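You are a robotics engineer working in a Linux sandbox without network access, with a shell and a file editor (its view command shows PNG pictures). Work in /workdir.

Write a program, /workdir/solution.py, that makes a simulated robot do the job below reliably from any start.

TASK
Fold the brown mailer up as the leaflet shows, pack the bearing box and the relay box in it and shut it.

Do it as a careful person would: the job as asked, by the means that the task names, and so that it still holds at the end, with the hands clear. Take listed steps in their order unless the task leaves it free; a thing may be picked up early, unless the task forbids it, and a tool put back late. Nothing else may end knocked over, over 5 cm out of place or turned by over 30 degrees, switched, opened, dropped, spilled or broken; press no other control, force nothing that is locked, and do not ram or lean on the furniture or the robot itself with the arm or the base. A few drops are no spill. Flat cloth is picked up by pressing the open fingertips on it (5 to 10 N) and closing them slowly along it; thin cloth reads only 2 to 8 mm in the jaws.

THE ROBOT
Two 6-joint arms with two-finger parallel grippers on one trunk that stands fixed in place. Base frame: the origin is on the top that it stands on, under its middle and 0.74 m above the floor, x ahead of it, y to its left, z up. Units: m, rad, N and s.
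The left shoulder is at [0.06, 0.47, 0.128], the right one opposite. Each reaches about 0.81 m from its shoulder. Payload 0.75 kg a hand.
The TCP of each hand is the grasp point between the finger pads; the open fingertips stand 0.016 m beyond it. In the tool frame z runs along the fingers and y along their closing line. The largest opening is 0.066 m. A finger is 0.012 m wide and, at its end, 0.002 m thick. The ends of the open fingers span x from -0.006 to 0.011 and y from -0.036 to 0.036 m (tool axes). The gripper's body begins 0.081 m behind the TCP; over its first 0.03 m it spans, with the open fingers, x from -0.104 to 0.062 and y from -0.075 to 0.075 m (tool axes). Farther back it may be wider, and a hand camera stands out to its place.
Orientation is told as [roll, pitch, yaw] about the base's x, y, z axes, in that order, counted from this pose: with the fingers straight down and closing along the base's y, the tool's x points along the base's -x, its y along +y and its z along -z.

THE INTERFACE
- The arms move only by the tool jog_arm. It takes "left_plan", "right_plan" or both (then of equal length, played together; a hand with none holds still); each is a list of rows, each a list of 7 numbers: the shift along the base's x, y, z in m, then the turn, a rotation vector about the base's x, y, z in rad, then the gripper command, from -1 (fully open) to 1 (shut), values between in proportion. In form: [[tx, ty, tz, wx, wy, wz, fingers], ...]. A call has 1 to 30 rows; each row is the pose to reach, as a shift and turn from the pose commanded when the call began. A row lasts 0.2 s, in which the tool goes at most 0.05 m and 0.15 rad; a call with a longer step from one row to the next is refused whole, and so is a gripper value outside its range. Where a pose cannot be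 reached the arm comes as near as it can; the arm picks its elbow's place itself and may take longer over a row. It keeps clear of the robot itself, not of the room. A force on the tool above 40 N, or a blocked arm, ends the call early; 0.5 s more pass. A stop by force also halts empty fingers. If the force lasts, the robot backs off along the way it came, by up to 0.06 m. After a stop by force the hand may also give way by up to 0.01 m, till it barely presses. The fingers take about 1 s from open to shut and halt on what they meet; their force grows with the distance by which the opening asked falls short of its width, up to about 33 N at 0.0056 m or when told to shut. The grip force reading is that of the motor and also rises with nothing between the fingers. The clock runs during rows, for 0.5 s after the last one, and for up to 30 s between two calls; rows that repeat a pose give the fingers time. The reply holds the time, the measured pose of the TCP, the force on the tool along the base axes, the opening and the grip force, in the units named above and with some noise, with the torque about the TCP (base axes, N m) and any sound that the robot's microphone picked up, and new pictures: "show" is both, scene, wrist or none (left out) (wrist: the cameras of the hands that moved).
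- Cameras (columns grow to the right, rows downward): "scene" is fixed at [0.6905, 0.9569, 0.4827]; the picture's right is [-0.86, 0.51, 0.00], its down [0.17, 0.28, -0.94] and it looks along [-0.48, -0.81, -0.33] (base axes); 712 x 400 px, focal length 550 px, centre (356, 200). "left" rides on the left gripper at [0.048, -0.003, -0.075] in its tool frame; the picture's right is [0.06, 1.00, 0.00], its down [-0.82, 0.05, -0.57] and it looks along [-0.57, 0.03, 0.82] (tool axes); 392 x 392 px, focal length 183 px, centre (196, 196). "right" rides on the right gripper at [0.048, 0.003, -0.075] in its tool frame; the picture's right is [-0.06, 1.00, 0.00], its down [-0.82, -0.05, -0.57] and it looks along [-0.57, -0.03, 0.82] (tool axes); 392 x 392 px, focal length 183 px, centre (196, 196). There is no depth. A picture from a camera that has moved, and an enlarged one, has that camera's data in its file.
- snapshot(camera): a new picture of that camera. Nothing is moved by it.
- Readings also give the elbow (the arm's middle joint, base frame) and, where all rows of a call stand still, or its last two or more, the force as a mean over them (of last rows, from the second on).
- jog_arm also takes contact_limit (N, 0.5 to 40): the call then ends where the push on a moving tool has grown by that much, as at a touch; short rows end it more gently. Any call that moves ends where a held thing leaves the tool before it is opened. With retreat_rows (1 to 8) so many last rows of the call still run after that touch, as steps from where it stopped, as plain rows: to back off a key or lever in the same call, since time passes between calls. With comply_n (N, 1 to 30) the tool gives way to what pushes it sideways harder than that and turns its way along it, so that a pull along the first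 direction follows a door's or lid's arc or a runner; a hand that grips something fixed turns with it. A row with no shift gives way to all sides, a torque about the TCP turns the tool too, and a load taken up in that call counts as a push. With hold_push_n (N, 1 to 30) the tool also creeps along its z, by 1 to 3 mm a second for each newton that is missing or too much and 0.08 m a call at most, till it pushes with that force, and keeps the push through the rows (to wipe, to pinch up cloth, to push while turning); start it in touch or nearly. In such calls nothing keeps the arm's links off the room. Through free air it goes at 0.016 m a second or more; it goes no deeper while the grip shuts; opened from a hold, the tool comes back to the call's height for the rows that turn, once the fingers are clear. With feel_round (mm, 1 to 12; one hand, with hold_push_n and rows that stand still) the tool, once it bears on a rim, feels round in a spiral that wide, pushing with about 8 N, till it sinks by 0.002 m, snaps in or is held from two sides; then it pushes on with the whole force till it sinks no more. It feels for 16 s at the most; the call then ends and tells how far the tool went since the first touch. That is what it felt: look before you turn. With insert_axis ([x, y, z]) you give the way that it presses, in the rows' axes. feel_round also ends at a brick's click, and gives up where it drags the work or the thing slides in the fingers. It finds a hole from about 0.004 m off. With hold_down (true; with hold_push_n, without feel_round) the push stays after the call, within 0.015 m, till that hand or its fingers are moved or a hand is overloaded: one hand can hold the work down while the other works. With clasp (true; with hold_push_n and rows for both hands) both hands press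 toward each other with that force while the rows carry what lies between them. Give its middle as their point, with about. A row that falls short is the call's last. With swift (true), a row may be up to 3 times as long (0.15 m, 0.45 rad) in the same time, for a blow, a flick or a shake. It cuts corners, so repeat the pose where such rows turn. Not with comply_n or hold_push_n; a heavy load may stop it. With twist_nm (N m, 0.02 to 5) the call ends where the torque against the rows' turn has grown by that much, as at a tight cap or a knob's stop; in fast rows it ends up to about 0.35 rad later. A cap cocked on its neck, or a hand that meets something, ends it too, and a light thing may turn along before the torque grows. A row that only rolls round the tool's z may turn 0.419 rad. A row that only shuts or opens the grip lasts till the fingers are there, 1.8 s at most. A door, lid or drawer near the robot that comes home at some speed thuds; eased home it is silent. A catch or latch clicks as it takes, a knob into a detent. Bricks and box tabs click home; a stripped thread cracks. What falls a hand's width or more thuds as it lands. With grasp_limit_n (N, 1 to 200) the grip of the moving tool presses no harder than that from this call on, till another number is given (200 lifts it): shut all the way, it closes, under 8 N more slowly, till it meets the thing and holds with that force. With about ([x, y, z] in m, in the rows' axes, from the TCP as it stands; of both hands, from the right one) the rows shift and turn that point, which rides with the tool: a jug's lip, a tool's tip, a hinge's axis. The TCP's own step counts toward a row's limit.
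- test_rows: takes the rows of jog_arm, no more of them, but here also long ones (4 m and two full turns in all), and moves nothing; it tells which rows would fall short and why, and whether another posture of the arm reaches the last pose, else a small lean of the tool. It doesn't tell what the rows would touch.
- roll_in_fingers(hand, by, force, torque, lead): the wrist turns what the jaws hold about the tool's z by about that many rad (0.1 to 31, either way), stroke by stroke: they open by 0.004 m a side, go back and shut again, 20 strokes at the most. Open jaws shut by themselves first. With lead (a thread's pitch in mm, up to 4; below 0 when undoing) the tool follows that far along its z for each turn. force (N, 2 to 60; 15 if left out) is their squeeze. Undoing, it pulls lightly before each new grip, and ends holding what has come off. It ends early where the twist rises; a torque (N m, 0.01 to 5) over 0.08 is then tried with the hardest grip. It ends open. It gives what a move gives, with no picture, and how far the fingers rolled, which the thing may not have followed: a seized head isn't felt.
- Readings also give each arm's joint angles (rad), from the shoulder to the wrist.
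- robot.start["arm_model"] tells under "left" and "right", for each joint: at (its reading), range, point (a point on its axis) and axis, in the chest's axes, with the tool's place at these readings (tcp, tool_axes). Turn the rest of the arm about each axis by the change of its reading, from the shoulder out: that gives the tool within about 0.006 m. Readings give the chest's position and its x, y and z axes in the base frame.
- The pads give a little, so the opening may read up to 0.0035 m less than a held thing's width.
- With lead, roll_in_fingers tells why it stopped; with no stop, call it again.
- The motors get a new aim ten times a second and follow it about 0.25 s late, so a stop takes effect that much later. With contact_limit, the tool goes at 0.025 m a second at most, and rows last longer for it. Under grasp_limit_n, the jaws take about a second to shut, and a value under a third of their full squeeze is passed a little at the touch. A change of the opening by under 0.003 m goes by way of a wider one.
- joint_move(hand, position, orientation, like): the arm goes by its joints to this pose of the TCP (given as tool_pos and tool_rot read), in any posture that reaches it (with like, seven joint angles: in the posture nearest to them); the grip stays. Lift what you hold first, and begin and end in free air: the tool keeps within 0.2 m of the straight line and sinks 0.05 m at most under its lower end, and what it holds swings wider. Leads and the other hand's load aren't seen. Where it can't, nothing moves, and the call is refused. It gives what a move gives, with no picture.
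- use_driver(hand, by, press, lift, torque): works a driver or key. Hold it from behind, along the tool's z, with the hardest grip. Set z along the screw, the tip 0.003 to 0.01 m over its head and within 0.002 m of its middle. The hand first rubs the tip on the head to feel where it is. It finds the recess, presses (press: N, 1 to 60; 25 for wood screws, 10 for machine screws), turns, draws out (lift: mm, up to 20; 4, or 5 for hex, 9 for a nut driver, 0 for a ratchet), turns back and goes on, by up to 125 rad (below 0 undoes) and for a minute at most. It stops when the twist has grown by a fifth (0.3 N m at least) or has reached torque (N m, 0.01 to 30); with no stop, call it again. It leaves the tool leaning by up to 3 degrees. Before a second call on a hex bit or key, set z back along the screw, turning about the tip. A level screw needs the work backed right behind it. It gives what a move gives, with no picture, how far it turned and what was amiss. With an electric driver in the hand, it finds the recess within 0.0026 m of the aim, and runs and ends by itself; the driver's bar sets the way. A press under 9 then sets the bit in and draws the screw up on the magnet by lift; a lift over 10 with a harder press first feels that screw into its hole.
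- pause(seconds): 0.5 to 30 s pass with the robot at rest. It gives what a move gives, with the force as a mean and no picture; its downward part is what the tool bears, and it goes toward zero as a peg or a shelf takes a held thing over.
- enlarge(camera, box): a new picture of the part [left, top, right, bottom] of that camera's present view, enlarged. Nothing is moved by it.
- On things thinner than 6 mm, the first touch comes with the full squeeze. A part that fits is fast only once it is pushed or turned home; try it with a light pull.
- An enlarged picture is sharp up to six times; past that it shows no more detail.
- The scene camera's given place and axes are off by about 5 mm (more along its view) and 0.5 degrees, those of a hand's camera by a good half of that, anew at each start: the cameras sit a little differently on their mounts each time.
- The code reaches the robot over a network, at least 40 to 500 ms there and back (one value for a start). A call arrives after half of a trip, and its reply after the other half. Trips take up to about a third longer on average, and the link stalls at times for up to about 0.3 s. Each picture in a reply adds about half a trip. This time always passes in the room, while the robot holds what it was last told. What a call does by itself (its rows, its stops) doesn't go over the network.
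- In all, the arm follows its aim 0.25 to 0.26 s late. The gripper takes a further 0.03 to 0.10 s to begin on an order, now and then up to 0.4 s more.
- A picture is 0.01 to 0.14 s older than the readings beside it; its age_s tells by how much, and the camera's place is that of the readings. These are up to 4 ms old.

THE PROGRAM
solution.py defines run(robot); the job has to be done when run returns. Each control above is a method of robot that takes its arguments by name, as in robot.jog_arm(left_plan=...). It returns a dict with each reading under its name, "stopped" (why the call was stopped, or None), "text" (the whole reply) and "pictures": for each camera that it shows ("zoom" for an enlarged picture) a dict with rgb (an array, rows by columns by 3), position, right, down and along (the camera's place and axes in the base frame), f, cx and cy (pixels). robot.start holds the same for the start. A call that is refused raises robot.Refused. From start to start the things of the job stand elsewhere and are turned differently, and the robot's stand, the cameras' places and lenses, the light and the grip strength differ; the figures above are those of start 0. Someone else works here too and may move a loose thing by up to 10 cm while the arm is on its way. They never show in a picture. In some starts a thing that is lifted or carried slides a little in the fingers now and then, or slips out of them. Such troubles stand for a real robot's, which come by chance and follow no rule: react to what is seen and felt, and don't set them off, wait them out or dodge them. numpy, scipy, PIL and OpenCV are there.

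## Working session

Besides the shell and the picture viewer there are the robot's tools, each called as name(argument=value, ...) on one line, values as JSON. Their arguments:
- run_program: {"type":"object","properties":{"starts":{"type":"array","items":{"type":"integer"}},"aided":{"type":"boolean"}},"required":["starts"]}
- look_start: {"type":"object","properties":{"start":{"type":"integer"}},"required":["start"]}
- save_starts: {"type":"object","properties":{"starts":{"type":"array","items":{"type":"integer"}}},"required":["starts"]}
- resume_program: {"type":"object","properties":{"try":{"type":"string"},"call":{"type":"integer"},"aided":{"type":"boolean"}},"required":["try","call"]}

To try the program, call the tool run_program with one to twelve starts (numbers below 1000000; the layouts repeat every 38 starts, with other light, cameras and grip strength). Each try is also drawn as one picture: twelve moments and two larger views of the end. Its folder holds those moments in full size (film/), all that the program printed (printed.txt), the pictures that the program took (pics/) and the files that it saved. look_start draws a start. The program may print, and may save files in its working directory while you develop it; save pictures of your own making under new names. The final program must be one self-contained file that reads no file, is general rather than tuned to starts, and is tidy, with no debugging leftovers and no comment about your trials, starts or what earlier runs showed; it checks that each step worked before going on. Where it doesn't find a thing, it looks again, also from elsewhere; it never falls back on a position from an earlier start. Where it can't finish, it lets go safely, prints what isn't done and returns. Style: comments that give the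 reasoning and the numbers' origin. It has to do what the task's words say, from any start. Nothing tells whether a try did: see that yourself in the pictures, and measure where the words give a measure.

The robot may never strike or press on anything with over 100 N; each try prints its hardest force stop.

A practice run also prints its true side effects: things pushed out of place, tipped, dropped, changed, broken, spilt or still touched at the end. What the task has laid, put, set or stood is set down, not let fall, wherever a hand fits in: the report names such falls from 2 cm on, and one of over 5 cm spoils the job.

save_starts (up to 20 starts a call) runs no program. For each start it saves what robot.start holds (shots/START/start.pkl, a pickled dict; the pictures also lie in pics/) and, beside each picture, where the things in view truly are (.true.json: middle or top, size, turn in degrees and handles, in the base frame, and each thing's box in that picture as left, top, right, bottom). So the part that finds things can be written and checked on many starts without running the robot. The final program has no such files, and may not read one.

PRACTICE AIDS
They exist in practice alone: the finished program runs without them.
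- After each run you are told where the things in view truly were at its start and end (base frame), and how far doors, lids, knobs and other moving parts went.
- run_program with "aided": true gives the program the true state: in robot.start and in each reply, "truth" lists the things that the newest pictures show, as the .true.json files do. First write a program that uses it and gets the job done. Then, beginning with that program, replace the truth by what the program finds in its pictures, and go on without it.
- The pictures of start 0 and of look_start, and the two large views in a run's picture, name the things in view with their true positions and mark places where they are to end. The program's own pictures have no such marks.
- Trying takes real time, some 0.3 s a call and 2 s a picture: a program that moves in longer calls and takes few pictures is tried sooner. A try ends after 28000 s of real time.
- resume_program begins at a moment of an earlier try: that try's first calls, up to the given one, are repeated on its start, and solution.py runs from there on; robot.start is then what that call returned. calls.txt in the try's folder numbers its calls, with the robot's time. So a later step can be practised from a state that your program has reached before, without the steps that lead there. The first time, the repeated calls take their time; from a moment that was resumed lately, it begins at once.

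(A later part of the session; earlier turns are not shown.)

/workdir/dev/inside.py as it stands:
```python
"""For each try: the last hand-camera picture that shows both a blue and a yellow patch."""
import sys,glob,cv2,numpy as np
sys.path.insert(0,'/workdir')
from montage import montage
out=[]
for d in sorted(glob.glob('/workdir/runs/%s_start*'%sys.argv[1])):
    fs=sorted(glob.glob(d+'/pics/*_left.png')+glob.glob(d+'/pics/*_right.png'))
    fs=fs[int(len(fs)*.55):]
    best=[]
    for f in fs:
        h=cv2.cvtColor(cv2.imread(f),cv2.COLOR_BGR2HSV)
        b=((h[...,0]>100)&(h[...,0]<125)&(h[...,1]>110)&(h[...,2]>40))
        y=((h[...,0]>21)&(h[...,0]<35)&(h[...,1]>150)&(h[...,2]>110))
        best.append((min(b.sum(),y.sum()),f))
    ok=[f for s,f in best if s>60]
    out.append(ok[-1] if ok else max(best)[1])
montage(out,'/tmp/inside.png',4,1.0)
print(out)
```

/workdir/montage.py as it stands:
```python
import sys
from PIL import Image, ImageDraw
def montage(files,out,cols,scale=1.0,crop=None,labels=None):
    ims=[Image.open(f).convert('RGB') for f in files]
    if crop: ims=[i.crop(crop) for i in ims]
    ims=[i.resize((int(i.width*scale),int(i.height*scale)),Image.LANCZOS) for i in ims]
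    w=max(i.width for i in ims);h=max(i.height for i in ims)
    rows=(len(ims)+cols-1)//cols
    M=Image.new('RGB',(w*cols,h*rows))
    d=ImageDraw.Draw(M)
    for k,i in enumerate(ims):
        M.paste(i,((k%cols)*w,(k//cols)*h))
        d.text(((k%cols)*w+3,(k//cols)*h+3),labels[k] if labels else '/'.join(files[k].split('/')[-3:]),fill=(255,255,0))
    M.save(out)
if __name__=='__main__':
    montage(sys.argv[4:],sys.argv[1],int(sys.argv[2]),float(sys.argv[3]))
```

```bash
cd /workdir && python3 dev/inside.py 133 >/dev/null; ls runs/133_start15218 runs/133_start15218/film | head -30; head -5 runs/133_start15218/calls.txt | cut -c1-200; grep -n -i "stop\|force" runs/133_start15218/calls.txt | cut -c1-200 | head; cat dev/seq.py
```

```text
runs/133_start15218:
calls.txt
film
film.png
pics
printed.txt
solution.py

runs/133_start15218/film:
00_0s.png
01_44s.png
02_70s.png
03_107s.png
04_151s.png
05_205s.png
06_287s.png
07_370s.png
08_524s.png
09_719s.png
10_801s.png
11_926s.png
1 3.9 s jog_arm
2 4.1 s snapshot
3 4.3 s snapshot
4 4.6 s enlarge
5 9.6 s jog_arm
import sys
def load(d):
    out=[];t0=0
    for l in open('/workdir/runs/%s/calls.txt'%d):
        n,t,_,k=l.split()[:4]; t=float(t)
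        out.append((int(n),t-t0,k,t)); t0=t
    return out
for d in sys.argv[1:]:
    s=d+': ';prev=None
    for n,dt,k,t in load(d):
        if k=='jog_arm': s+=('\n%d@%d: '%(n,t-dt) if prev=='enlarge' else '')+'%.1f '%dt
        else: s+=k[0].upper()+' '
        prev=k
    print(s)
```

View /tmp/inside.png

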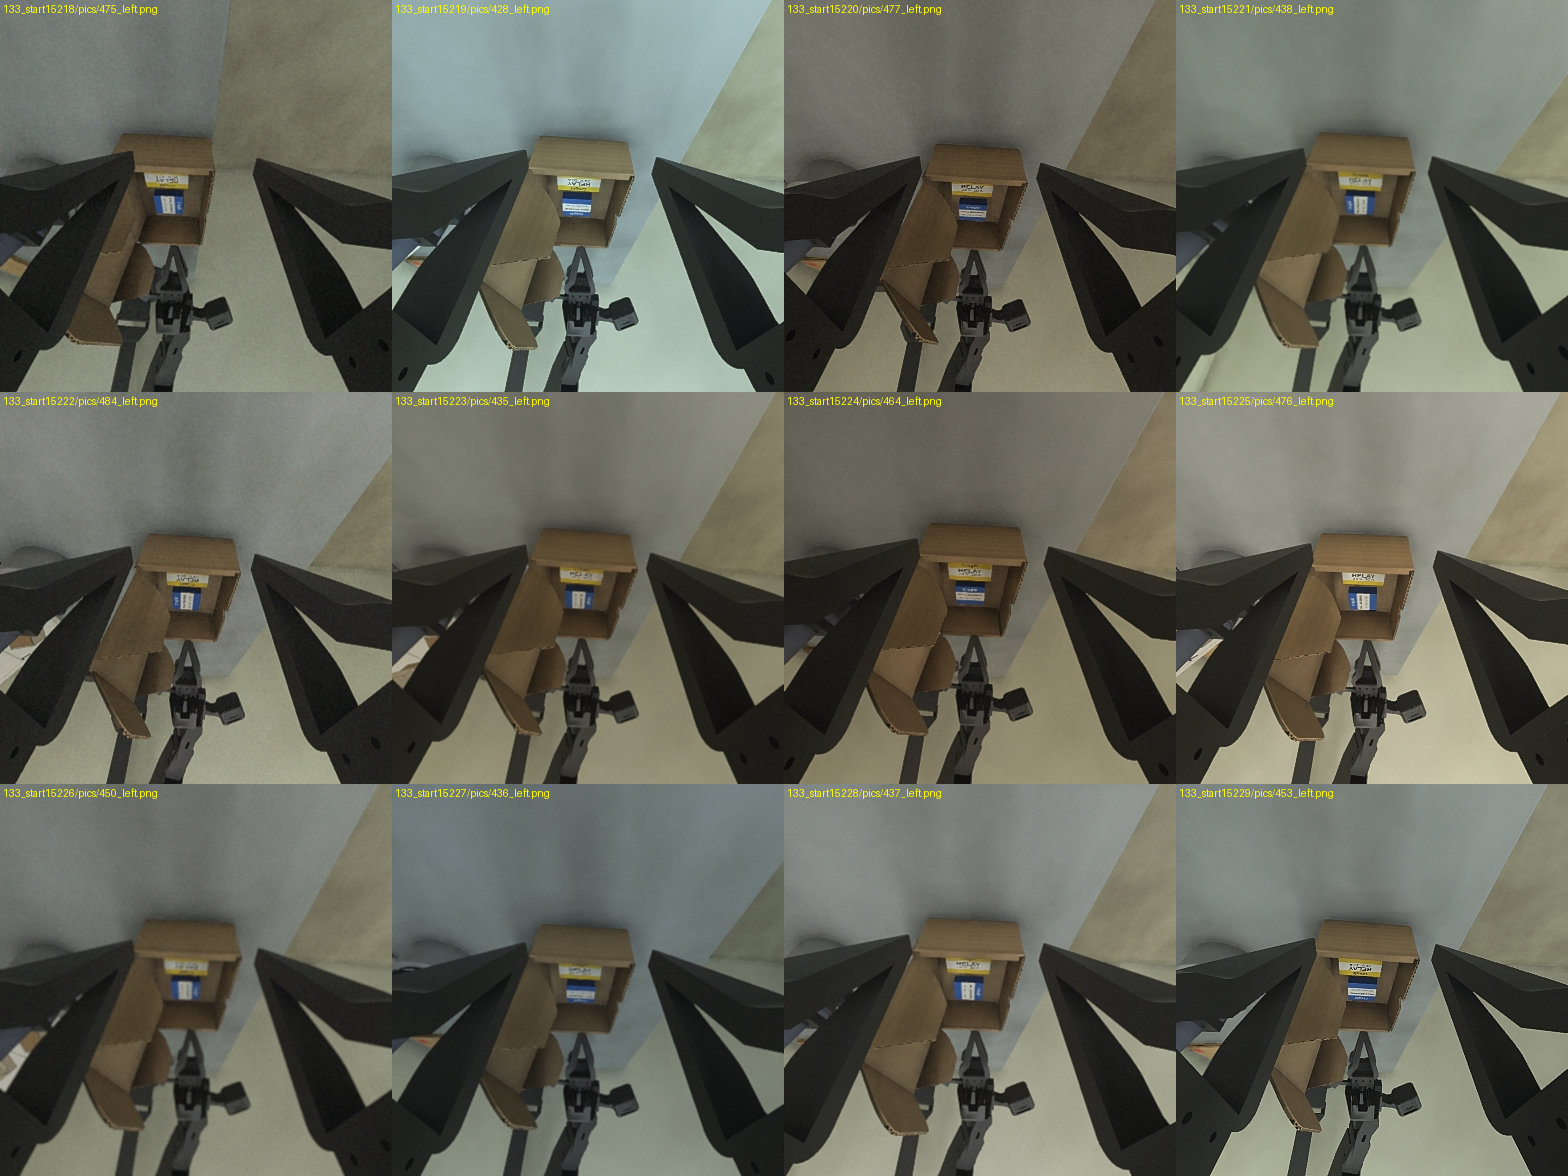

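```bash
cd /workdir && python3 -c "
import glob,sys
from montage import montage
from PIL import Image
fs=[sorted(glob.glob(d+'/film/*.png'))[-1] for d in sorted(glob.glob('/workdir/runs/133_*'))]
print(Image.open(fs[0]).size)
montage(fs,'/tmp/end.png',4,380/Image.open(fs[0]).size[0])
"; cmp solution.py dev/sol_133.py && echo same
```

```text
(640, 400)
same
```

View /tmp/end.png

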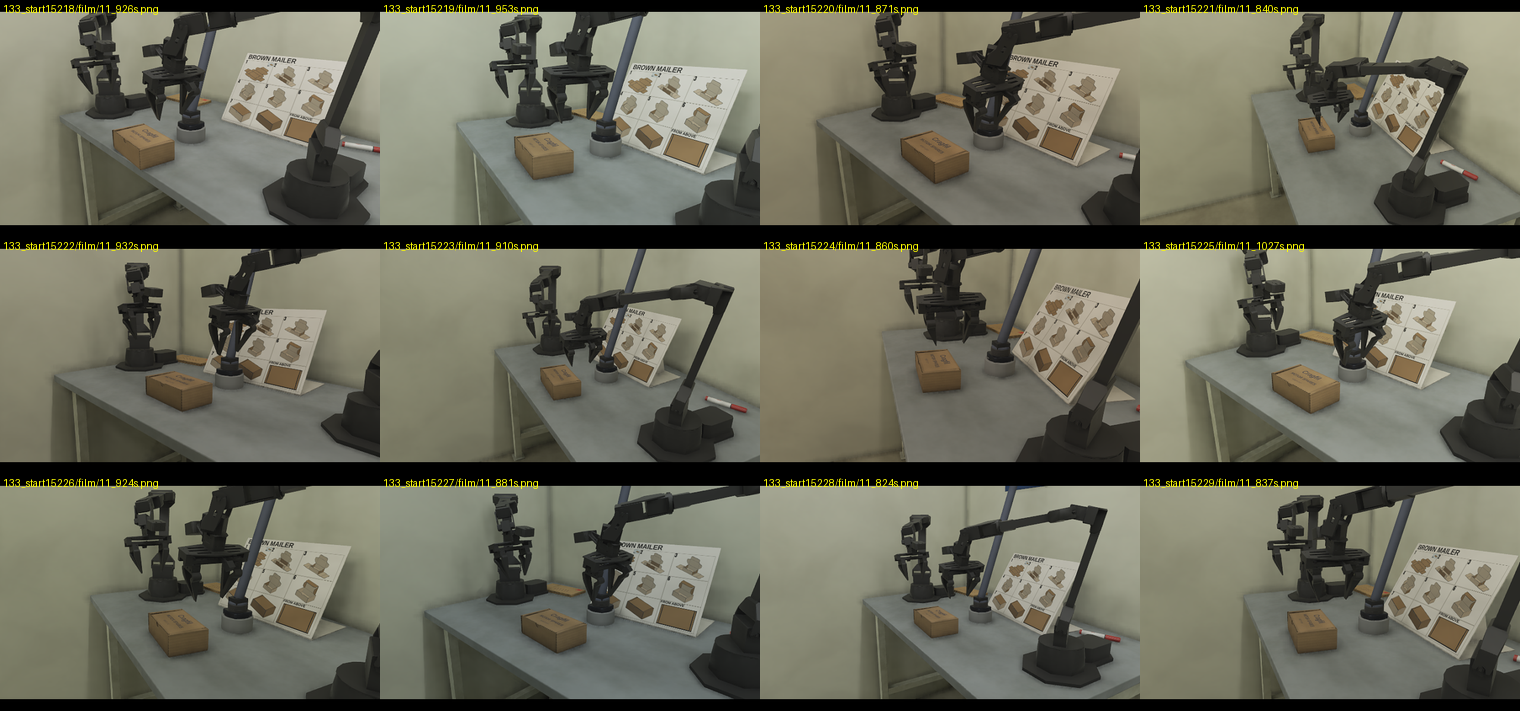

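run_program(starts=[15230,15231,15232,15233,15234,15235,15236,15237,19002,19004,19005,19015])

```text
start 15230: the program ran to its end; ended at 897 s after 422 calls; force stops 0; side effects: none; picture: runs/134_start15230/film.png
truly, at the start (base frame, m): brown mailer middle [0.219, -0.001, 0.002], turned 59.0 degrees; bearing box middle [0.164, -0.282, 0.008], turned 140.0 degrees; brown mailer inside top [0.216, 0.001, 0.003], turned 59.0 degrees; relay box middle [0.156, 0.267, 0.009], turned 128.0 degrees; brown mailer right front ear middle [0.348, 0.055, 0.002], turned to -0.0 degrees (shut 90.0, open 0.0); brown mailer right wall top middle [0.299, 0.133, 0.002], turned to 0.0 degrees (shut 90.0, open 0.0); brown mailer right outer wall middle [0.282, 0.105, 0.002], turned to -0.0 degrees (shut 90.0, open 0.0); brown mailer right inner wall middle [0.315, 0.161, 0.002], turned to 0.0 degrees (shut 90.0, open 0.0); brown mailer right back ear middle [0.207, 0.139, 0.002], turned to 0.0 degrees (shut 90.0, open 0.0); brown mailer front wall middle [0.291, -0.043, 0.002], turned to 0.0 degrees (shut 90.0, open 0.0); brown mailer left front ear middle [0.232, -0.141, 0.002], turned to -0.0 degrees (shut 90.0, open 0.0); brown mailer back wall middle [0.147, 0.042, 0.002], turned to -0.0 degrees (shut 90.0, open 0.0); brown mailer right lid wing middle [0.129, 0.173, 0.002], turned to 0.0 degrees (shut 90.0, open 0.0); brown mailer left outer wall middle [0.156, -0.107, 0.002], turned to -0.0 degrees (shut 90.0, open 0.0); brown mailer left wall top middle [0.14, -0.135, 0.002], turned to 0.0 degrees (shut 90.0, open 0.0); brown mailer left inner wall middle [0.123, -0.163, 0.002], turned to 0.0 degrees (shut 90.0, open 0.0)
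truly, at the end (base frame, m): brown mailer middle [0.213, -0.004, 0.002], turned 88.0 degrees; brown mailer left wall top middle [0.209, -0.094, 0.061], turned to 87.3 degrees (shut 90.0, open 0.0); brown mailer right wall top middle [0.216, 0.086, 0.061], turned to 89.5 degrees (shut 90.0, open 0.0); brown mailer left outer wall middle [0.209, -0.098, 0.031], turned to 89.5 degrees (shut 90.0, open 0.0); brown mailer left lid wing middle [0.208, -0.084, 0.037], turned to 94.9 degrees (shut 90.0, open 0.0); brown mailer right outer wall middle [0.216, 0.089, 0.031], turned to 89.5 degrees (shut 90.0, open 0.0); brown mailer left inner wall middle [0.209, -0.091, 0.032], turned to 92.0 degrees (shut 90.0, open 0.0); brown mailer right lid wing middle [0.214, 0.076, 0.037], turned to 94.9 degrees (shut 90.0, open 0.0); brown mailer right inner wall middle [0.216, 0.082, 0.032], turned to 89.8 degrees (shut 90.0, open 0.0); brown mailer lid middle [0.211, -0.004, 0.059], turned to 92.2 degrees (shut 90.0, open 0.0); brown mailer front wall middle [0.266, -0.006, 0.031], turned to 90.6 degrees (shut 90.0, open 0.0); brown mailer back wall middle [0.159, -0.002, 0.031], turned to 89.9 degrees (shut 90.0, open 0.0)
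truly, parts that move: brown mailer right front ear turns from 90 (shut) to 0 (open) degrees: -0 at the start, -39.3 to 158.6 on the way, 89.5 at the end; brown mailer right wall top turns from 90 (shut) to 0 (open) degrees: 0 at the start, 0 to 97.6 on the way, 89.5 at the end; brown mailer right outer wall turns from 90 (shut) to 0 (open) degrees: -0 at the start, -0.2 to 90.6 on the way, 89.5 at the end; brown mailer right inner wall turns from 90 (shut) to 0 (open) degrees: 0 at the start, 0 to 109.2 on the way, 89.8 at the end; brown mailer right back ear turns from 90 (shut) to 0 (open) degrees: 0 at the start, 0 to 172 on the way, 89.5 at the end; brown mailer front wall turns from 90 (shut) to 0 (open) degrees: 0 at the start, 0 to 151.2 on the way, 90.6 at the end; brown mailer left front ear turns from 90 (shut) to 0 (open) degrees: -0 at the start, -39.3 to 157.7 on the way, 89.5 at the end; brown mailer back wall turns from 90 (shut) to 0 (open) degrees: -0 at the start, -0.1 to 92.6 on the way, 89.9 at the end
The mailer is folded, packed and shut.

start 15231: the program ran to its end; ended at 925 s after 438 calls; force stops 0; side effects: none; picture: runs/134_start15231/film.png
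truly, at the start (base frame, m): brown mailer middle [0.239, -0.081, 0.002], turned 93.0 degrees; bearing box middle [0.111, -0.33, 0.008], turned 26.0 degrees; brown mailer inside top [0.235, -0.082, 0.003], turned 93.0 degrees; relay box middle [0.065, 0.139, 0.009], turned -73.0 degrees; brown mailer right front ear middle [0.315, 0.037, 0.002], turned to -0.0 degrees (shut 90.0, open 0.0); brown mailer front wall middle [0.322, -0.077, 0.002], turned to 0.0 degrees (shut 90.0, open 0.0); brown mailer right outer wall middle [0.233, 0.041, 0.002], turned to -0.0 degrees (shut 90.0, open 0.0); brown mailer right wall top middle [0.231, 0.074, 0.002], turned to 0.0 degrees (shut 90.0, open 0.0); brown mailer right inner wall middle [0.229, 0.107, 0.002], turned to 0.0 degrees (shut 90.0, open 0.0); brown mailer right back ear middle [0.151, 0.028, 0.002], turned to 0.0 degrees (shut 90.0, open 0.0); brown mailer back wall middle [0.156, -0.086, 0.002], turned to -0.0 degrees (shut 90.0, open 0.0); brown mailer left inner wall middle [0.249, -0.269, 0.002], turned to 0.0 degrees (shut 90.0, open 0.0); brown mailer left front ear middle [0.327, -0.19, 0.002], turned to -0.0 degrees (shut 90.0, open 0.0); brown mailer left wall top middle [0.248, -0.237, 0.002], turned to 0.0 degrees (shut 90.0, open 0.0); brown mailer left outer wall middle [0.246, -0.204, 0.002], turned to -0.0 degrees (shut 90.0, open 0.0); brown mailer left back ear middle [0.163, -0.199, 0.002], turned to 0.0 degrees (shut 90.0, open 0.0)
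truly, at the end (base frame, m): brown mailer middle [0.213, -0.005, 0.002], turned 85.0 degrees; brown mailer left wall top middle [0.205, -0.095, 0.061], turned to 87.5 degrees (shut 90.0, open 0.0); brown mailer right wall top middle [0.221, 0.085, 0.06], turned to 91.7 degrees (shut 90.0, open 0.0); brown mailer left outer wall middle [0.205, -0.098, 0.031], turned to 89.5 degrees (shut 90.0, open 0.0); brown mailer left lid wing middle [0.204, -0.084, 0.037], turned to 95.0 degrees (shut 90.0, open 0.0); brown mailer left inner wall middle [0.205, -0.091, 0.032], turned to 91.8 degrees (shut 90.0, open 0.0); brown mailer right outer wall middle [0.221, 0.088, 0.031], turned to 89.5 degrees (shut 90.0, open 0.0); brown mailer right lid wing middle [0.218, 0.075, 0.037], turned to 94.8 degrees (shut 90.0, open 0.0); brown mailer right inner wall middle [0.221, 0.081, 0.031], turned to 87.6 degrees (shut 90.0, open 0.0); brown mailer right front ear middle [0.251, 0.082, 0.029], turned to 89.5 degrees (shut 90.0, open 0.0); brown mailer lid middle [0.211, -0.005, 0.059], turned to 92.5 degrees (shut 90.0, open 0.0); brown mailer tuck flap middle [0.263, -0.009, 0.031], turned to 86.9 degrees (shut 90.0, open 0.0); brown mailer front wall middle [0.266, -0.009, 0.031], turned to 91.0 degrees (shut 90.0, open 0.0); brown mailer back wall middle [0.159, 0.0, 0.031], turned to 89.5 degrees (shut 90.0, open 0.0); leaflet middle [-0.173, 0.017, 0.133], turned 85.0 degrees
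truly, parts that move: brown mailer right front ear turns from 90 (shut) to 0 (open) degrees: -0 at the start, -41.6 to 158.2 on the way, 89.5 at the end; brown mailer front wall turns from 90 (shut) to 0 (open) degrees: 0 at the start, 0 to 151.7 on the way, 91 at the end; brown mailer right outer wall turns from 90 (shut) to 0 (open) degrees: -0 at the start, -0.2 to 90.5 on the way, 89.5 at the end; brown mailer right wall top turns from 90 (shut) to 0 (open) degrees: 0 at the start, 0 to 98 on the way, 91.7 at the end; brown mailer right inner wall turns from 90 (shut) to 0 (open) degrees: 0 at the start, 0 to 107.7 on the way, 87.6 at the end; brown mailer right back ear turns from 90 (shut) to 0 (open) degrees: 0 at the start, 0 to 172 on the way, 89.5 at the end; brown mailer back wall turns from 90 (shut) to 0 (open) degrees: -0 at the start, -0.1 to 92.6 on the way, 89.5 at the end; brown mailer left inner wall turns from 90 (shut) to 0 (open) degrees: 0 at the start, 0 to 109.3 on the way, 91.8 at the end
The mailer is folded, packed and shut.

start 15232: the program ran to its end; ended at 992 s after 424 calls; force stops 0; side effects: none; picture: runs/134_start15232/film.png
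truly, at the start (base frame, m): brown mailer middle [0.187, -0.053, 0.002], turned 107.0 degrees; bearing box middle [0.035, -0.293, 0.008], turned -96.0 degrees; brown mailer inside top [0.183, -0.054, 0.003], turned 107.0 degrees; relay box middle [0.099, 0.274, 0.009], turned -31.0 degrees; brown mailer front wall middle [0.267, -0.028, 0.002], turned to 0.0 degrees (shut 90.0, open 0.0); brown mailer right front ear middle [0.231, 0.08, 0.002], turned to -0.0 degrees (shut 90.0, open 0.0); brown mailer left front ear middle [0.3, -0.136, 0.002], turned to -0.0 degrees (shut 90.0, open 0.0); brown mailer right outer wall middle [0.15, 0.065, 0.002], turned to -0.0 degrees (shut 90.0, open 0.0); brown mailer right wall top middle [0.14, 0.096, 0.002], turned to 0.0 degrees (shut 90.0, open 0.0); brown mailer right inner wall middle [0.131, 0.127, 0.002], turned to 0.0 degrees (shut 90.0, open 0.0); brown mailer left inner wall middle [0.244, -0.232, 0.002], turned to 0.0 degrees (shut 90.0, open 0.0); brown mailer left outer wall middle [0.224, -0.17, 0.002], turned to -0.0 degrees (shut 90.0, open 0.0); brown mailer left wall top middle [0.234, -0.201, 0.002], turned to 0.0 degrees (shut 90.0, open 0.0); brown mailer back wall middle [0.107, -0.078, 0.002], turned to -0.0 degrees (shut 90.0, open 0.0); brown mailer right back ear middle [0.075, 0.031, 0.002], turned to 0.0 degrees (shut 90.0, open 0.0); brown mailer left back ear middle [0.143, -0.186, 0.002], turned to 0.0 degrees (shut 90.0, open 0.0)
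truly, at the end (base frame, m): brown mailer middle [0.219, -0.008, 0.002], turned 84.0 degrees; brown mailer left wall top middle [0.21, -0.098, 0.06], turned to 94.0 degrees (shut 90.0, open 0.0); brown mailer right wall top middle [0.228, 0.081, 0.061], turned to 87.9 degrees (shut 90.0, open 0.0); brown mailer left outer wall middle [0.21, -0.101, 0.031], turned to 89.6 degrees (shut 90.0, open 0.0); brown mailer left lid wing middle [0.209, -0.088, 0.037], turned to 95.5 degrees (shut 90.0, open 0.0); brown mailer left inner wall middle [0.21, -0.094, 0.031], turned to 85.3 degrees (shut 90.0, open 0.0); brown mailer right outer wall middle [0.229, 0.085, 0.031], turned to 89.5 degrees (shut 90.0, open 0.0); brown mailer right lid wing middle [0.225, 0.071, 0.037], turned to 95.4 degrees (shut 90.0, open 0.0); brown mailer right inner wall middle [0.228, 0.077, 0.032], turned to 91.4 degrees (shut 90.0, open 0.0); brown mailer lid middle [0.217, -0.008, 0.059], turned to 92.7 degrees (shut 90.0, open 0.0); brown mailer tuck flap middle [0.269, -0.014, 0.031], turned to 86.8 degrees (shut 90.0, open 0.0); brown mailer front wall middle [0.272, -0.014, 0.031], turned to 91.1 degrees (shut 90.0, open 0.0); brown mailer back wall middle [0.165, -0.003, 0.031], turned to 89.4 degrees (shut 90.0, open 0.0)
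truly, parts that move: brown mailer front wall turns from 90 (shut) to 0 (open) degrees: 0 at the start, 0 to 150.1 on the way, 91.1 at the end; brown mailer right front ear turns from 90 (shut) to 0 (open) degrees: -0 at the start, -35.1 to 158 on the way, 89.5 at the end; brown mailer left front ear turns from 90 (shut) to 0 (open) degrees: -0 at the start, -35.1 to 158.2 on the way, 89.5 at the end; brown mailer right outer wall turns from 90 (shut) to 0 (open) degrees: -0 at the start, -0.2 to 90.6 on the way, 89.5 at the end; brown mailer right wall top turns from 90 (shut) to 0 (open) degrees: 0 at the start, 0 to 98 on the way, 87.9 at the end; brown mailer right inner wall turns from 90 (shut) to 0 (open) degrees: 0 at the start, 0 to 109.9 on the way, 91.4 at the end; brown mailer left inner wall turns from 90 (shut) to 0 (open) degrees: 0 at the start, 0 to 110.1 on the way, 85.3 at the end; brown mailer left outer wall turns from 90 (shut) to 0 (open) degrees: -0 at the start, -0.2 to 90.8 on the way, 89.6 at the end
The mailer is folded, packed and shut.

start 15233: the program ran to its end; ended at 891 s after 444 calls; force stops 0; side effects: none; picture: runs/134_start15233/film.png
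truly, at the start (base frame, m): brown mailer middle [0.223, -0.076, 0.002], turned 105.0 degrees; bearing box middle [0.219, -0.383, 0.008], turned -54.0 degrees; brown mailer inside top [0.219, -0.077, 0.003], turned 105.0 degrees; relay box middle [0.092, 0.198, 0.009], turned 95.0 degrees; brown mailer front wall middle [0.303, -0.054, 0.002], turned to 0.0 degrees (shut 90.0, open 0.0); brown mailer right front ear middle [0.273, 0.055, 0.002], turned to -0.0 degrees (shut 90.0, open 0.0); brown mailer right outer wall middle [0.191, 0.043, 0.002], turned to -0.0 degrees (shut 90.0, open 0.0); brown mailer right wall top middle [0.183, 0.075, 0.002], turned to 0.0 degrees (shut 90.0, open 0.0); brown mailer right inner wall middle [0.174, 0.106, 0.002], turned to 0.0 degrees (shut 90.0, open 0.0); brown mailer left front ear middle [0.332, -0.164, 0.002], turned to -0.0 degrees (shut 90.0, open 0.0); brown mailer back wall middle [0.142, -0.097, 0.002], turned to -0.0 degrees (shut 90.0, open 0.0); brown mailer right back ear middle [0.114, 0.013, 0.002], turned to 0.0 degrees (shut 90.0, open 0.0); brown mailer left outer wall middle [0.255, -0.194, 0.002], turned to -0.0 degrees (shut 90.0, open 0.0); brown mailer left wall top middle [0.263, -0.226, 0.002], turned to 0.0 degrees (shut 90.0, open 0.0); brown mailer left back ear middle [0.173, -0.207, 0.002], turned to 0.0 degrees (shut 90.0, open 0.0); brown mailer left inner wall middle [0.272, -0.257, 0.002], turned to 0.0 degrees (shut 90.0, open 0.0)
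truly, at the end (base frame, m): brown mailer middle [0.223, -0.016, 0.002], turned 83.0 degrees; brown mailer left wall top middle [0.212, -0.106, 0.06], turned to 93.1 degrees (shut 90.0, open 0.0); brown mailer right wall top middle [0.234, 0.073, 0.061], turned to 87.2 degrees (shut 90.0, open 0.0); brown mailer left outer wall middle [0.211, -0.109, 0.031], turned to 89.5 degrees (shut 90.0, open 0.0); brown mailer left lid wing middle [0.21, -0.096, 0.037], turned to 95.0 degrees (shut 90.0, open 0.0); brown mailer left inner wall middle [0.212, -0.102, 0.031], turned to 86.2 degrees (shut 90.0, open 0.0); brown mailer right outer wall middle [0.235, 0.076, 0.031], turned to 89.5 degrees (shut 90.0, open 0.0); brown mailer right lid wing middle [0.23, 0.063, 0.037], turned to 95.0 degrees (shut 90.0, open 0.0); brown mailer right inner wall middle [0.234, 0.069, 0.032], turned to 92.1 degrees (shut 90.0, open 0.0); brown mailer lid middle [0.221, -0.016, 0.059], turned to 92.8 degrees (shut 90.0, open 0.0); brown mailer tuck flap middle [0.273, -0.023, 0.031], turned to 86.6 degrees (shut 90.0, open 0.0); brown mailer front wall middle [0.276, -0.023, 0.031], turned to 91.2 degrees (shut 90.0, open 0.0); brown mailer back wall middle [0.169, -0.01, 0.031], turned to 89.3 degrees (shut 90.0, open 0.0)
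truly, parts that move: brown mailer front wall turns from 90 (shut) to 0 (open) degrees: 0 at the start, 0 to 151.5 on the way, 91.2 at the end; brown mailer right front ear turns from 90 (shut) to 0 (open) degrees: -0 at the start, -40.6 to 159.4 on the way, 89.5 at the end; brown mailer right outer wall turns from 90 (shut) to 0 (open) degrees: -0 at the start, -0.2 to 90.6 on the way, 89.5 at the end; brown mailer right wall top turns from 90 (shut) to 0 (open) degrees: 0 at the start, 0 to 98.3 on the way, 87.2 at the end; brown mailer right inner wall turns from 90 (shut) to 0 (open) degrees: 0 at the start, 0 to 110.4 on the way, 92.1 at the end; brown mailer left front ear turns from 90 (shut) to 0 (open) degrees: -0 at the start, -40.6 to 159.1 on the way, 89.5 at the end; brown mailer back wall turns from 90 (shut) to 0 (open) degrees: -0 at the start, -0.1 to 92.6 on the way, 89.3 at the end; brown mailer right back ear turns from 90 (shut) to 0 (open) degrees: 0 at the start, 0 to 172 on the way, 89.5 at the end
The mailer is folded, packed and shut.

start 15234: the program ran to its end; ended at 943 s after 433 calls; force stops 0; side effects: none; picture: runs/134_start15234/film.png
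truly, at the start (base frame, m): brown mailer middle [0.165, 0.014, 0.002], turned 58.0 degrees; bearing box middle [0.13, -0.345, 0.008], turned 99.0 degrees; brown mailer inside top [0.162, 0.016, 0.003], turned 58.0 degrees; relay box middle [0.139, 0.297, 0.009], turned 21.0 degrees; brown mailer front wall middle [0.236, -0.031, 0.002], turned to 0.0 degrees (shut 90.0, open 0.0); brown mailer right inner wall middle [0.266, 0.172, 0.002], turned to 0.0 degrees (shut 90.0, open 0.0); brown mailer right front ear middle [0.296, 0.065, 0.002], turned to -0.0 degrees (shut 90.0, open 0.0); brown mailer right wall top middle [0.249, 0.145, 0.002], turned to 0.0 degrees (shut 90.0, open 0.0); brown mailer left front ear middle [0.174, -0.126, 0.002], turned to -0.0 degrees (shut 90.0, open 0.0); brown mailer right outer wall middle [0.231, 0.117, 0.002], turned to -0.0 degrees (shut 90.0, open 0.0); brown mailer right back ear middle [0.157, 0.153, 0.002], turned to 0.0 degrees (shut 90.0, open 0.0); brown mailer left outer wall middle [0.099, -0.09, 0.002], turned to -0.0 degrees (shut 90.0, open 0.0); brown mailer left wall top middle [0.082, -0.118, 0.002], turned to 0.0 degrees (shut 90.0, open 0.0); brown mailer left inner wall middle [0.064, -0.145, 0.002], turned to 0.0 degrees (shut 90.0, open 0.0); brown mailer back wall middle [0.095, 0.058, 0.002], turned to -0.0 degrees (shut 90.0, open 0.0); brown mailer right lid wing middle [0.081, 0.19, 0.002], turned to 0.0 degrees (shut 90.0, open 0.0)
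truly, at the end (base frame, m): brown mailer middle [0.202, -0.005, 0.002], turned 88.0 degrees; brown mailer left wall top middle [0.199, -0.095, 0.061], turned to 88.9 degrees (shut 90.0, open 0.0); brown mailer right wall top middle [0.205, 0.085, 0.06], turned to 92.2 degrees (shut 90.0, open 0.0); brown mailer left outer wall middle [0.199, -0.099, 0.031], turned to 89.5 degrees (shut 90.0, open 0.0); brown mailer left lid wing middle [0.197, -0.085, 0.037], turned to 95.2 degrees (shut 90.0, open 0.0); brown mailer right outer wall middle [0.205, 0.088, 0.031], turned to 89.5 degrees (shut 90.0, open 0.0); brown mailer left inner wall middle [0.199, -0.092, 0.032], turned to 90.4 degrees (shut 90.0, open 0.0); brown mailer right lid wing middle [0.202, 0.075, 0.037], turned to 95.4 degrees (shut 90.0, open 0.0); brown mailer right inner wall middle [0.205, 0.081, 0.031], turned to 87.1 degrees (shut 90.0, open 0.0); brown mailer lid middle [0.2, -0.005, 0.059], turned to 92.8 degrees (shut 90.0, open 0.0); brown mailer tuck flap middle [0.252, -0.007, 0.031], turned to 86.7 degrees (shut 90.0, open 0.0); brown mailer front wall middle [0.255, -0.007, 0.031], turned to 91.2 degrees (shut 90.0, open 0.0); brown mailer back wall middle [0.148, -0.003, 0.031], turned to 89.3 degrees (shut 90.0, open 0.0)
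truly, parts that move: brown mailer front wall turns from 90 (shut) to 0 (open) degrees: 0 at the start, 0 to 154 on the way, 91.2 at the end; brown mailer right inner wall turns from 90 (shut) to 0 (open) degrees: 0 at the start, 0 to 110.1 on the way, 87.1 at the end; brown mailer right front ear turns from 90 (shut) to 0 (open) degrees: -0 at the start, -49.7 to 157.6 on the way, 89.5 at the end; brown mailer right wall top turns from 90 (shut) to 0 (open) degrees: 0 at the start, 0 to 97.9 on the way, 92.2 at the end; brown mailer left front ear turns from 90 (shut) to 0 (open) degrees: -0 at the start, -49.7 to 157.7 on the way, 89.5 at the end; brown mailer right outer wall turns from 90 (shut) to 0 (open) degrees: -0 at the start, -0.2 to 90.6 on the way, 89.5 at the end; brown mailer right back ear turns from 90 (shut) to 0 (open) degrees: 0 at the start, 0 to 172 on the way, 89.5 at the end; brown mailer left outer wall turns from 90 (shut) to 0 (open) degrees: -0 at the start, -0.2 to 90.5 on the way, 89.5 at the end
The mailer is folded, packed and shut.

start 15235: the program ran to its end; ended at 841 s after 413 calls; force stops 0; side effects: none; picture: runs/134_start15235/film.png
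truly, at the start (base frame, m): brown mailer middle [0.216, 0.035, 0.002], turned 98.0 degrees; bearing box middle [0.061, -0.208, 0.008], turned -88.0 degrees; brown mailer inside top [0.212, 0.035, 0.003], turned 98.0 degrees; relay box middle [0.036, 0.201, 0.009], turned 11.0 degrees; brown mailer left front ear middle [0.314, -0.065, 0.002], turned to -0.0 degrees (shut 90.0, open 0.0); brown mailer left wall top middle [0.239, -0.119, 0.002], turned to 0.0 degrees (shut 90.0, open 0.0); brown mailer left outer wall middle [0.234, -0.086, 0.002], turned to -0.0 degrees (shut 90.0, open 0.0); brown mailer left inner wall middle [0.244, -0.151, 0.002], turned to 0.0 degrees (shut 90.0, open 0.0); brown mailer front wall middle [0.298, 0.047, 0.002], turned to 0.0 degrees (shut 90.0, open 0.0); brown mailer right front ear middle [0.28, 0.16, 0.002], turned to -0.0 degrees (shut 90.0, open 0.0); brown mailer left back ear middle [0.151, -0.089, 0.002], turned to 0.0 degrees (shut 90.0, open 0.0); brown mailer right outer wall middle [0.198, 0.157, 0.002], turned to -0.0 degrees (shut 90.0, open 0.0); brown mailer right wall top middle [0.193, 0.189, 0.002], turned to 0.0 degrees (shut 90.0, open 0.0); brown mailer right inner wall middle [0.188, 0.221, 0.002], turned to 0.0 degrees (shut 90.0, open 0.0); brown mailer back wall middle [0.133, 0.023, 0.002], turned to -0.0 degrees (shut 90.0, open 0.0); brown mailer right back ear middle [0.118, 0.136, 0.002], turned to 0.0 degrees (shut 90.0, open 0.0)
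truly, at the end (base frame, m): brown mailer middle [0.227, -0.005, 0.002], turned 85.0 degrees; brown mailer left wall top middle [0.219, -0.095, 0.06], turned to 92.9 degrees (shut 90.0, open 0.0); brown mailer right wall top middle [0.235, 0.085, 0.06], turned to 92.5 degrees (shut 90.0, open 0.0); brown mailer left outer wall middle [0.218, -0.098, 0.031], turned to 89.5 degrees (shut 90.0, open 0.0); brown mailer left lid wing middle [0.217, -0.084, 0.037], turned to 94.9 degrees (shut 90.0, open 0.0); brown mailer right outer wall middle [0.235, 0.089, 0.031], turned to 89.5 degrees (shut 90.0, open 0.0); brown mailer left inner wall middle [0.219, -0.091, 0.031], turned to 86.4 degrees (shut 90.0, open 0.0); brown mailer right lid wing middle [0.231, 0.075, 0.037], turned to 95.1 degrees (shut 90.0, open 0.0); brown mailer right inner wall middle [0.234, 0.081, 0.031], turned to 86.8 degrees (shut 90.0, open 0.0); brown mailer lid middle [0.224, -0.004, 0.059], turned to 92.7 degrees (shut 90.0, open 0.0); brown mailer tuck flap middle [0.277, -0.009, 0.031], turned to 86.7 degrees (shut 90.0, open 0.0); brown mailer front wall middle [0.28, -0.009, 0.031], turned to 91.2 degrees (shut 90.0, open 0.0); brown mailer back wall middle [0.172, 0.0, 0.031], turned to 89.4 degrees (shut 90.0, open 0.0)
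truly, parts that move: brown mailer left front ear turns from 90 (shut) to 0 (open) degrees: -0 at the start, -34.3 to 156.7 on the way, 89.5 at the end; brown mailer left wall top turns from 90 (shut) to 0 (open) degrees: 0 at the start, 0 to 95.3 on the way, 92.9 at the end; brown mailer left outer wall turns from 90 (shut) to 0 (open) degrees: -0 at the start, -0.2 to 90.6 on the way, 89.5 at the end; brown mailer left inner wall turns from 90 (shut) to 0 (open) degrees: 0 at the start, 0 to 110.5 on the way, 86.4 at the end; brown mailer front wall turns from 90 (shut) to 0 (open) degrees: 0 at the start, 0 to 149.9 on the way, 91.2 at the end; brown mailer right front ear turns from 90 (shut) to 0 (open) degrees: -0 at the start, -34.3 to 157.8 on the way, 89.5 at the end; brown mailer left back ear turns from 90 (shut) to 0 (open) degrees: 0 at the start, 0 to 172 on the way, 89.5 at the end; brown mailer right outer wall turns from 90 (shut) to 0 (open) degrees: -0 at the start, -0.2 to 90.5 on the way, 89.5 at the end
The mailer is folded, packed and shut.

start 15236: the program ran to its end; ended at 815 s after 410 calls; force stops 0; side effects: none; picture: runs/134_start15236/film.png
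truly, at the start (base frame, m): brown mailer middle [0.215, 0.037, 0.002], turned 76.0 degrees; bearing box middle [0.08, -0.195, 0.008], turned -150.0 degrees; brown mailer inside top [0.211, 0.038, 0.003], turned 76.0 degrees; relay box middle [0.119, 0.285, 0.009], turned -154.0 degrees; brown mailer left front ear middle [0.266, -0.093, 0.002], turned to -0.0 degrees (shut 90.0, open 0.0); brown mailer front wall middle [0.295, 0.017, 0.002], turned to 0.0 degrees (shut 90.0, open 0.0); brown mailer right inner wall middle [0.261, 0.22, 0.002], turned to 0.0 degrees (shut 90.0, open 0.0); brown mailer right front ear middle [0.322, 0.128, 0.002], turned to -0.0 degrees (shut 90.0, open 0.0); brown mailer right wall top middle [0.253, 0.189, 0.002], turned to 0.0 degrees (shut 90.0, open 0.0); brown mailer left outer wall middle [0.185, -0.082, 0.002], turned to -0.0 degrees (shut 90.0, open 0.0); brown mailer right outer wall middle [0.245, 0.157, 0.002], turned to -0.0 degrees (shut 90.0, open 0.0); brown mailer left wall top middle [0.177, -0.114, 0.002], turned to 0.0 degrees (shut 90.0, open 0.0); brown mailer left inner wall middle [0.169, -0.145, 0.002], turned to 0.0 degrees (shut 90.0, open 0.0); brown mailer right back ear middle [0.163, 0.168, 0.002], turned to 0.0 degrees (shut 90.0, open 0.0); brown mailer left back ear middle [0.107, -0.053, 0.002], turned to 0.0 degrees (shut 90.0, open 0.0); brown mailer back wall middle [0.133, 0.058, 0.002], turned to -0.0 degrees (shut 90.0, open 0.0)
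truly, at the end (base frame, m): brown mailer middle [0.216, -0.006, 0.002], turned 85.0 degrees; brown mailer left wall top middle [0.207, -0.095, 0.061], turned to 88.5 degrees (shut 90.0, open 0.0); brown mailer right wall top middle [0.224, 0.084, 0.061], turned to 88.3 degrees (shut 90.0, open 0.0); brown mailer left outer wall middle [0.207, -0.099, 0.031], turned to 89.5 degrees (shut 90.0, open 0.0); brown mailer left lid wing middle [0.206, -0.085, 0.037], turned to 94.4 degrees (shut 90.0, open 0.0); brown mailer left inner wall middle [0.208, -0.092, 0.032], turned to 90.8 degrees (shut 90.0, open 0.0); brown mailer right outer wall middle [0.224, 0.088, 0.031], turned to 89.5 degrees (shut 90.0, open 0.0); brown mailer right lid wing middle [0.221, 0.074, 0.037], turned to 95.1 degrees (shut 90.0, open 0.0); brown mailer right inner wall middle [0.224, 0.08, 0.032], turned to 91.0 degrees (shut 90.0, open 0.0); brown mailer lid middle [0.213, -0.005, 0.059], turned to 92.7 degrees (shut 90.0, open 0.0); brown mailer tuck flap middle [0.266, -0.01, 0.031], turned to 86.8 degrees (shut 90.0, open 0.0); brown mailer front wall middle [0.269, -0.011, 0.031], turned to 91.2 degrees (shut 90.0, open 0.0); brown mailer back wall middle [0.162, 0.0, 0.031], turned to 89.3 degrees (shut 90.0, open 0.0)
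truly, parts that move: brown mailer left front ear turns from 90 (shut) to 0 (open) degrees: -0 at the start, -37.7 to 157 on the way, 89.5 at the end; brown mailer front wall turns from 90 (shut) to 0 (open) degrees: 0 at the start, 0 to 150.8 on the way, 91.2 at the end; brown mailer right inner wall turns from 90 (shut) to 0 (open) degrees: 0 at the start, 0 to 108.8 on the way, 91 at the end; brown mailer right front ear turns from 90 (shut) to 0 (open) degrees: -0 at the start, -37.7 to 158.4 on the way, 89.5 at the end; brown mailer right wall top turns from 90 (shut) to 0 (open) degrees: 0 at the start, 0 to 98.2 on the way, 88.3 at the end; brown mailer left outer wall turns from 90 (shut) to 0 (open) degrees: -0 at the start, -0.2 to 90.6 on the way, 89.5 at the end; brown mailer right outer wall turns from 90 (shut) to 0 (open) degrees: -0 at the start, -0.2 to 90.5 on the way, 89.5 at the end; brown mailer left wall top turns from 90 (shut) to 0 (open) degrees: 0 at the start, 0 to 90.8 on the way, 88.5 at the end
The mailer is folded, packed and shut.

start 15237: the program ran to its end; ended at 847 s after 446 calls; force stops 0; side effects: none; picture: runs/134_start15237/film.png
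truly, at the start (base frame, m): brown mailer middle [0.213, 0.098, 0.002], turned 114.0 degrees; bearing box middle [0.038, -0.14, 0.008], turned -13.0 degrees; brown mailer inside top [0.209, 0.096, 0.003], turned 114.0 degrees; relay box middle [0.265, 0.338, 0.009], turned 162.0 degrees; brown mailer left outer wall middle [0.262, -0.015, 0.002], turned to -0.0 degrees (shut 90.0, open 0.0); brown mailer left front ear middle [0.334, 0.027, 0.002], turned to -0.0 degrees (shut 90.0, open 0.0); brown mailer left wall top middle [0.275, -0.045, 0.002], turned to 0.0 degrees (shut 90.0, open 0.0); brown mailer left inner wall middle [0.288, -0.074, 0.002], turned to 0.0 degrees (shut 90.0, open 0.0); brown mailer left back ear middle [0.183, -0.039, 0.002], turned to 0.0 degrees (shut 90.0, open 0.0); brown mailer front wall middle [0.289, 0.131, 0.002], turned to 0.0 degrees (shut 90.0, open 0.0); brown mailer back wall middle [0.136, 0.064, 0.002], turned to -0.0 degrees (shut 90.0, open 0.0); brown mailer left lid wing middle [0.102, -0.064, 0.002], turned to 0.0 degrees (shut 90.0, open 0.0); brown mailer lid middle [0.061, 0.031, 0.002], turned to -0.0 degrees (shut 90.0, open 0.0); brown mailer right front ear middle [0.242, 0.235, 0.002], turned to -0.0 degrees (shut 90.0, open 0.0); brown mailer right outer wall middle [0.163, 0.21, 0.002], turned to -0.0 degrees (shut 90.0, open 0.0); brown mailer right back ear middle [0.092, 0.169, 0.002], turned to 0.0 degrees (shut 90.0, open 0.0)
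truly, at the end (base frame, m): brown mailer middle [0.219, -0.004, 0.002], turned 86.0 degrees; brown mailer left wall top middle [0.213, -0.094, 0.06], turned to 93.1 degrees (shut 90.0, open 0.0); brown mailer right wall top middle [0.226, 0.086, 0.06], turned to 92.3 degrees (shut 90.0, open 0.0); brown mailer left outer wall middle [0.212, -0.097, 0.031], turned to 89.5 degrees (shut 90.0, open 0.0); brown mailer left lid wing middle [0.211, -0.084, 0.037], turned to 94.6 degrees (shut 90.0, open 0.0); brown mailer left inner wall middle [0.213, -0.09, 0.031], turned to 86.2 degrees (shut 90.0, open 0.0); brown mailer right outer wall middle [0.226, 0.089, 0.031], turned to 89.5 degrees (shut 90.0, open 0.0); brown mailer right lid wing middle [0.223, 0.076, 0.037], turned to 94.6 degrees (shut 90.0, open 0.0); brown mailer right inner wall middle [0.225, 0.082, 0.031], turned to 87.0 degrees (shut 90.0, open 0.0); brown mailer lid middle [0.217, -0.004, 0.059], turned to 92.0 degrees (shut 90.0, open 0.0); brown mailer front wall middle [0.273, -0.008, 0.031], turned to 90.6 degrees (shut 90.0, open 0.0); brown mailer back wall middle [0.165, 0.0, 0.031], turned to 89.9 degrees (shut 90.0, open 0.0); leaflet middle [-0.184, 0.121, 0.133], turned 89.0 degrees
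truly, parts that move: brown mailer left outer wall turns from 90 (shut) to 0 (open) degrees: -0 at the start, -0.2 to 90.5 on the way, 89.5 at the end; brown mailer left front ear turns from 90 (shut) to 0 (open) degrees: -0 at the start, -27.8 to 157.7 on the way, 89.5 at the end; brown mailer left wall top turns from 90 (shut) to 0 (open) degrees: 0 at the start, 0 to 94.2 on the way, 93.1 at the end; brown mailer left inner wall turns from 90 (shut) to 0 (open) degrees: 0 at the start, 0 to 110.8 on the way, 86.2 at the end; brown mailer left back ear turns from 90 (shut) to 0 (open) degrees: 0 at the start, 0 to 172 on the way, 89.5 at the end; brown mailer front wall turns from 90 (shut) to 0 (open) degrees: 0 at the start, 0 to 148.4 on the way, 90.6 at the end; brown mailer back wall turns from 90 (shut) to 0 (open) degrees: -0 at the start, -0.7 to 92.6 on the way, 89.9 at the end; brown mailer left lid wing turns from 90 (shut) to 0 (open) degrees: 0 at the start, -0.5 to 172 on the way, 94.6 at the end
The mailer is folded, packed and shut.

start 19002: the program ran to its end; ended at 924 s after 427 calls; force stops 0; side effects: none; picture: runs/134_start19002/film.png
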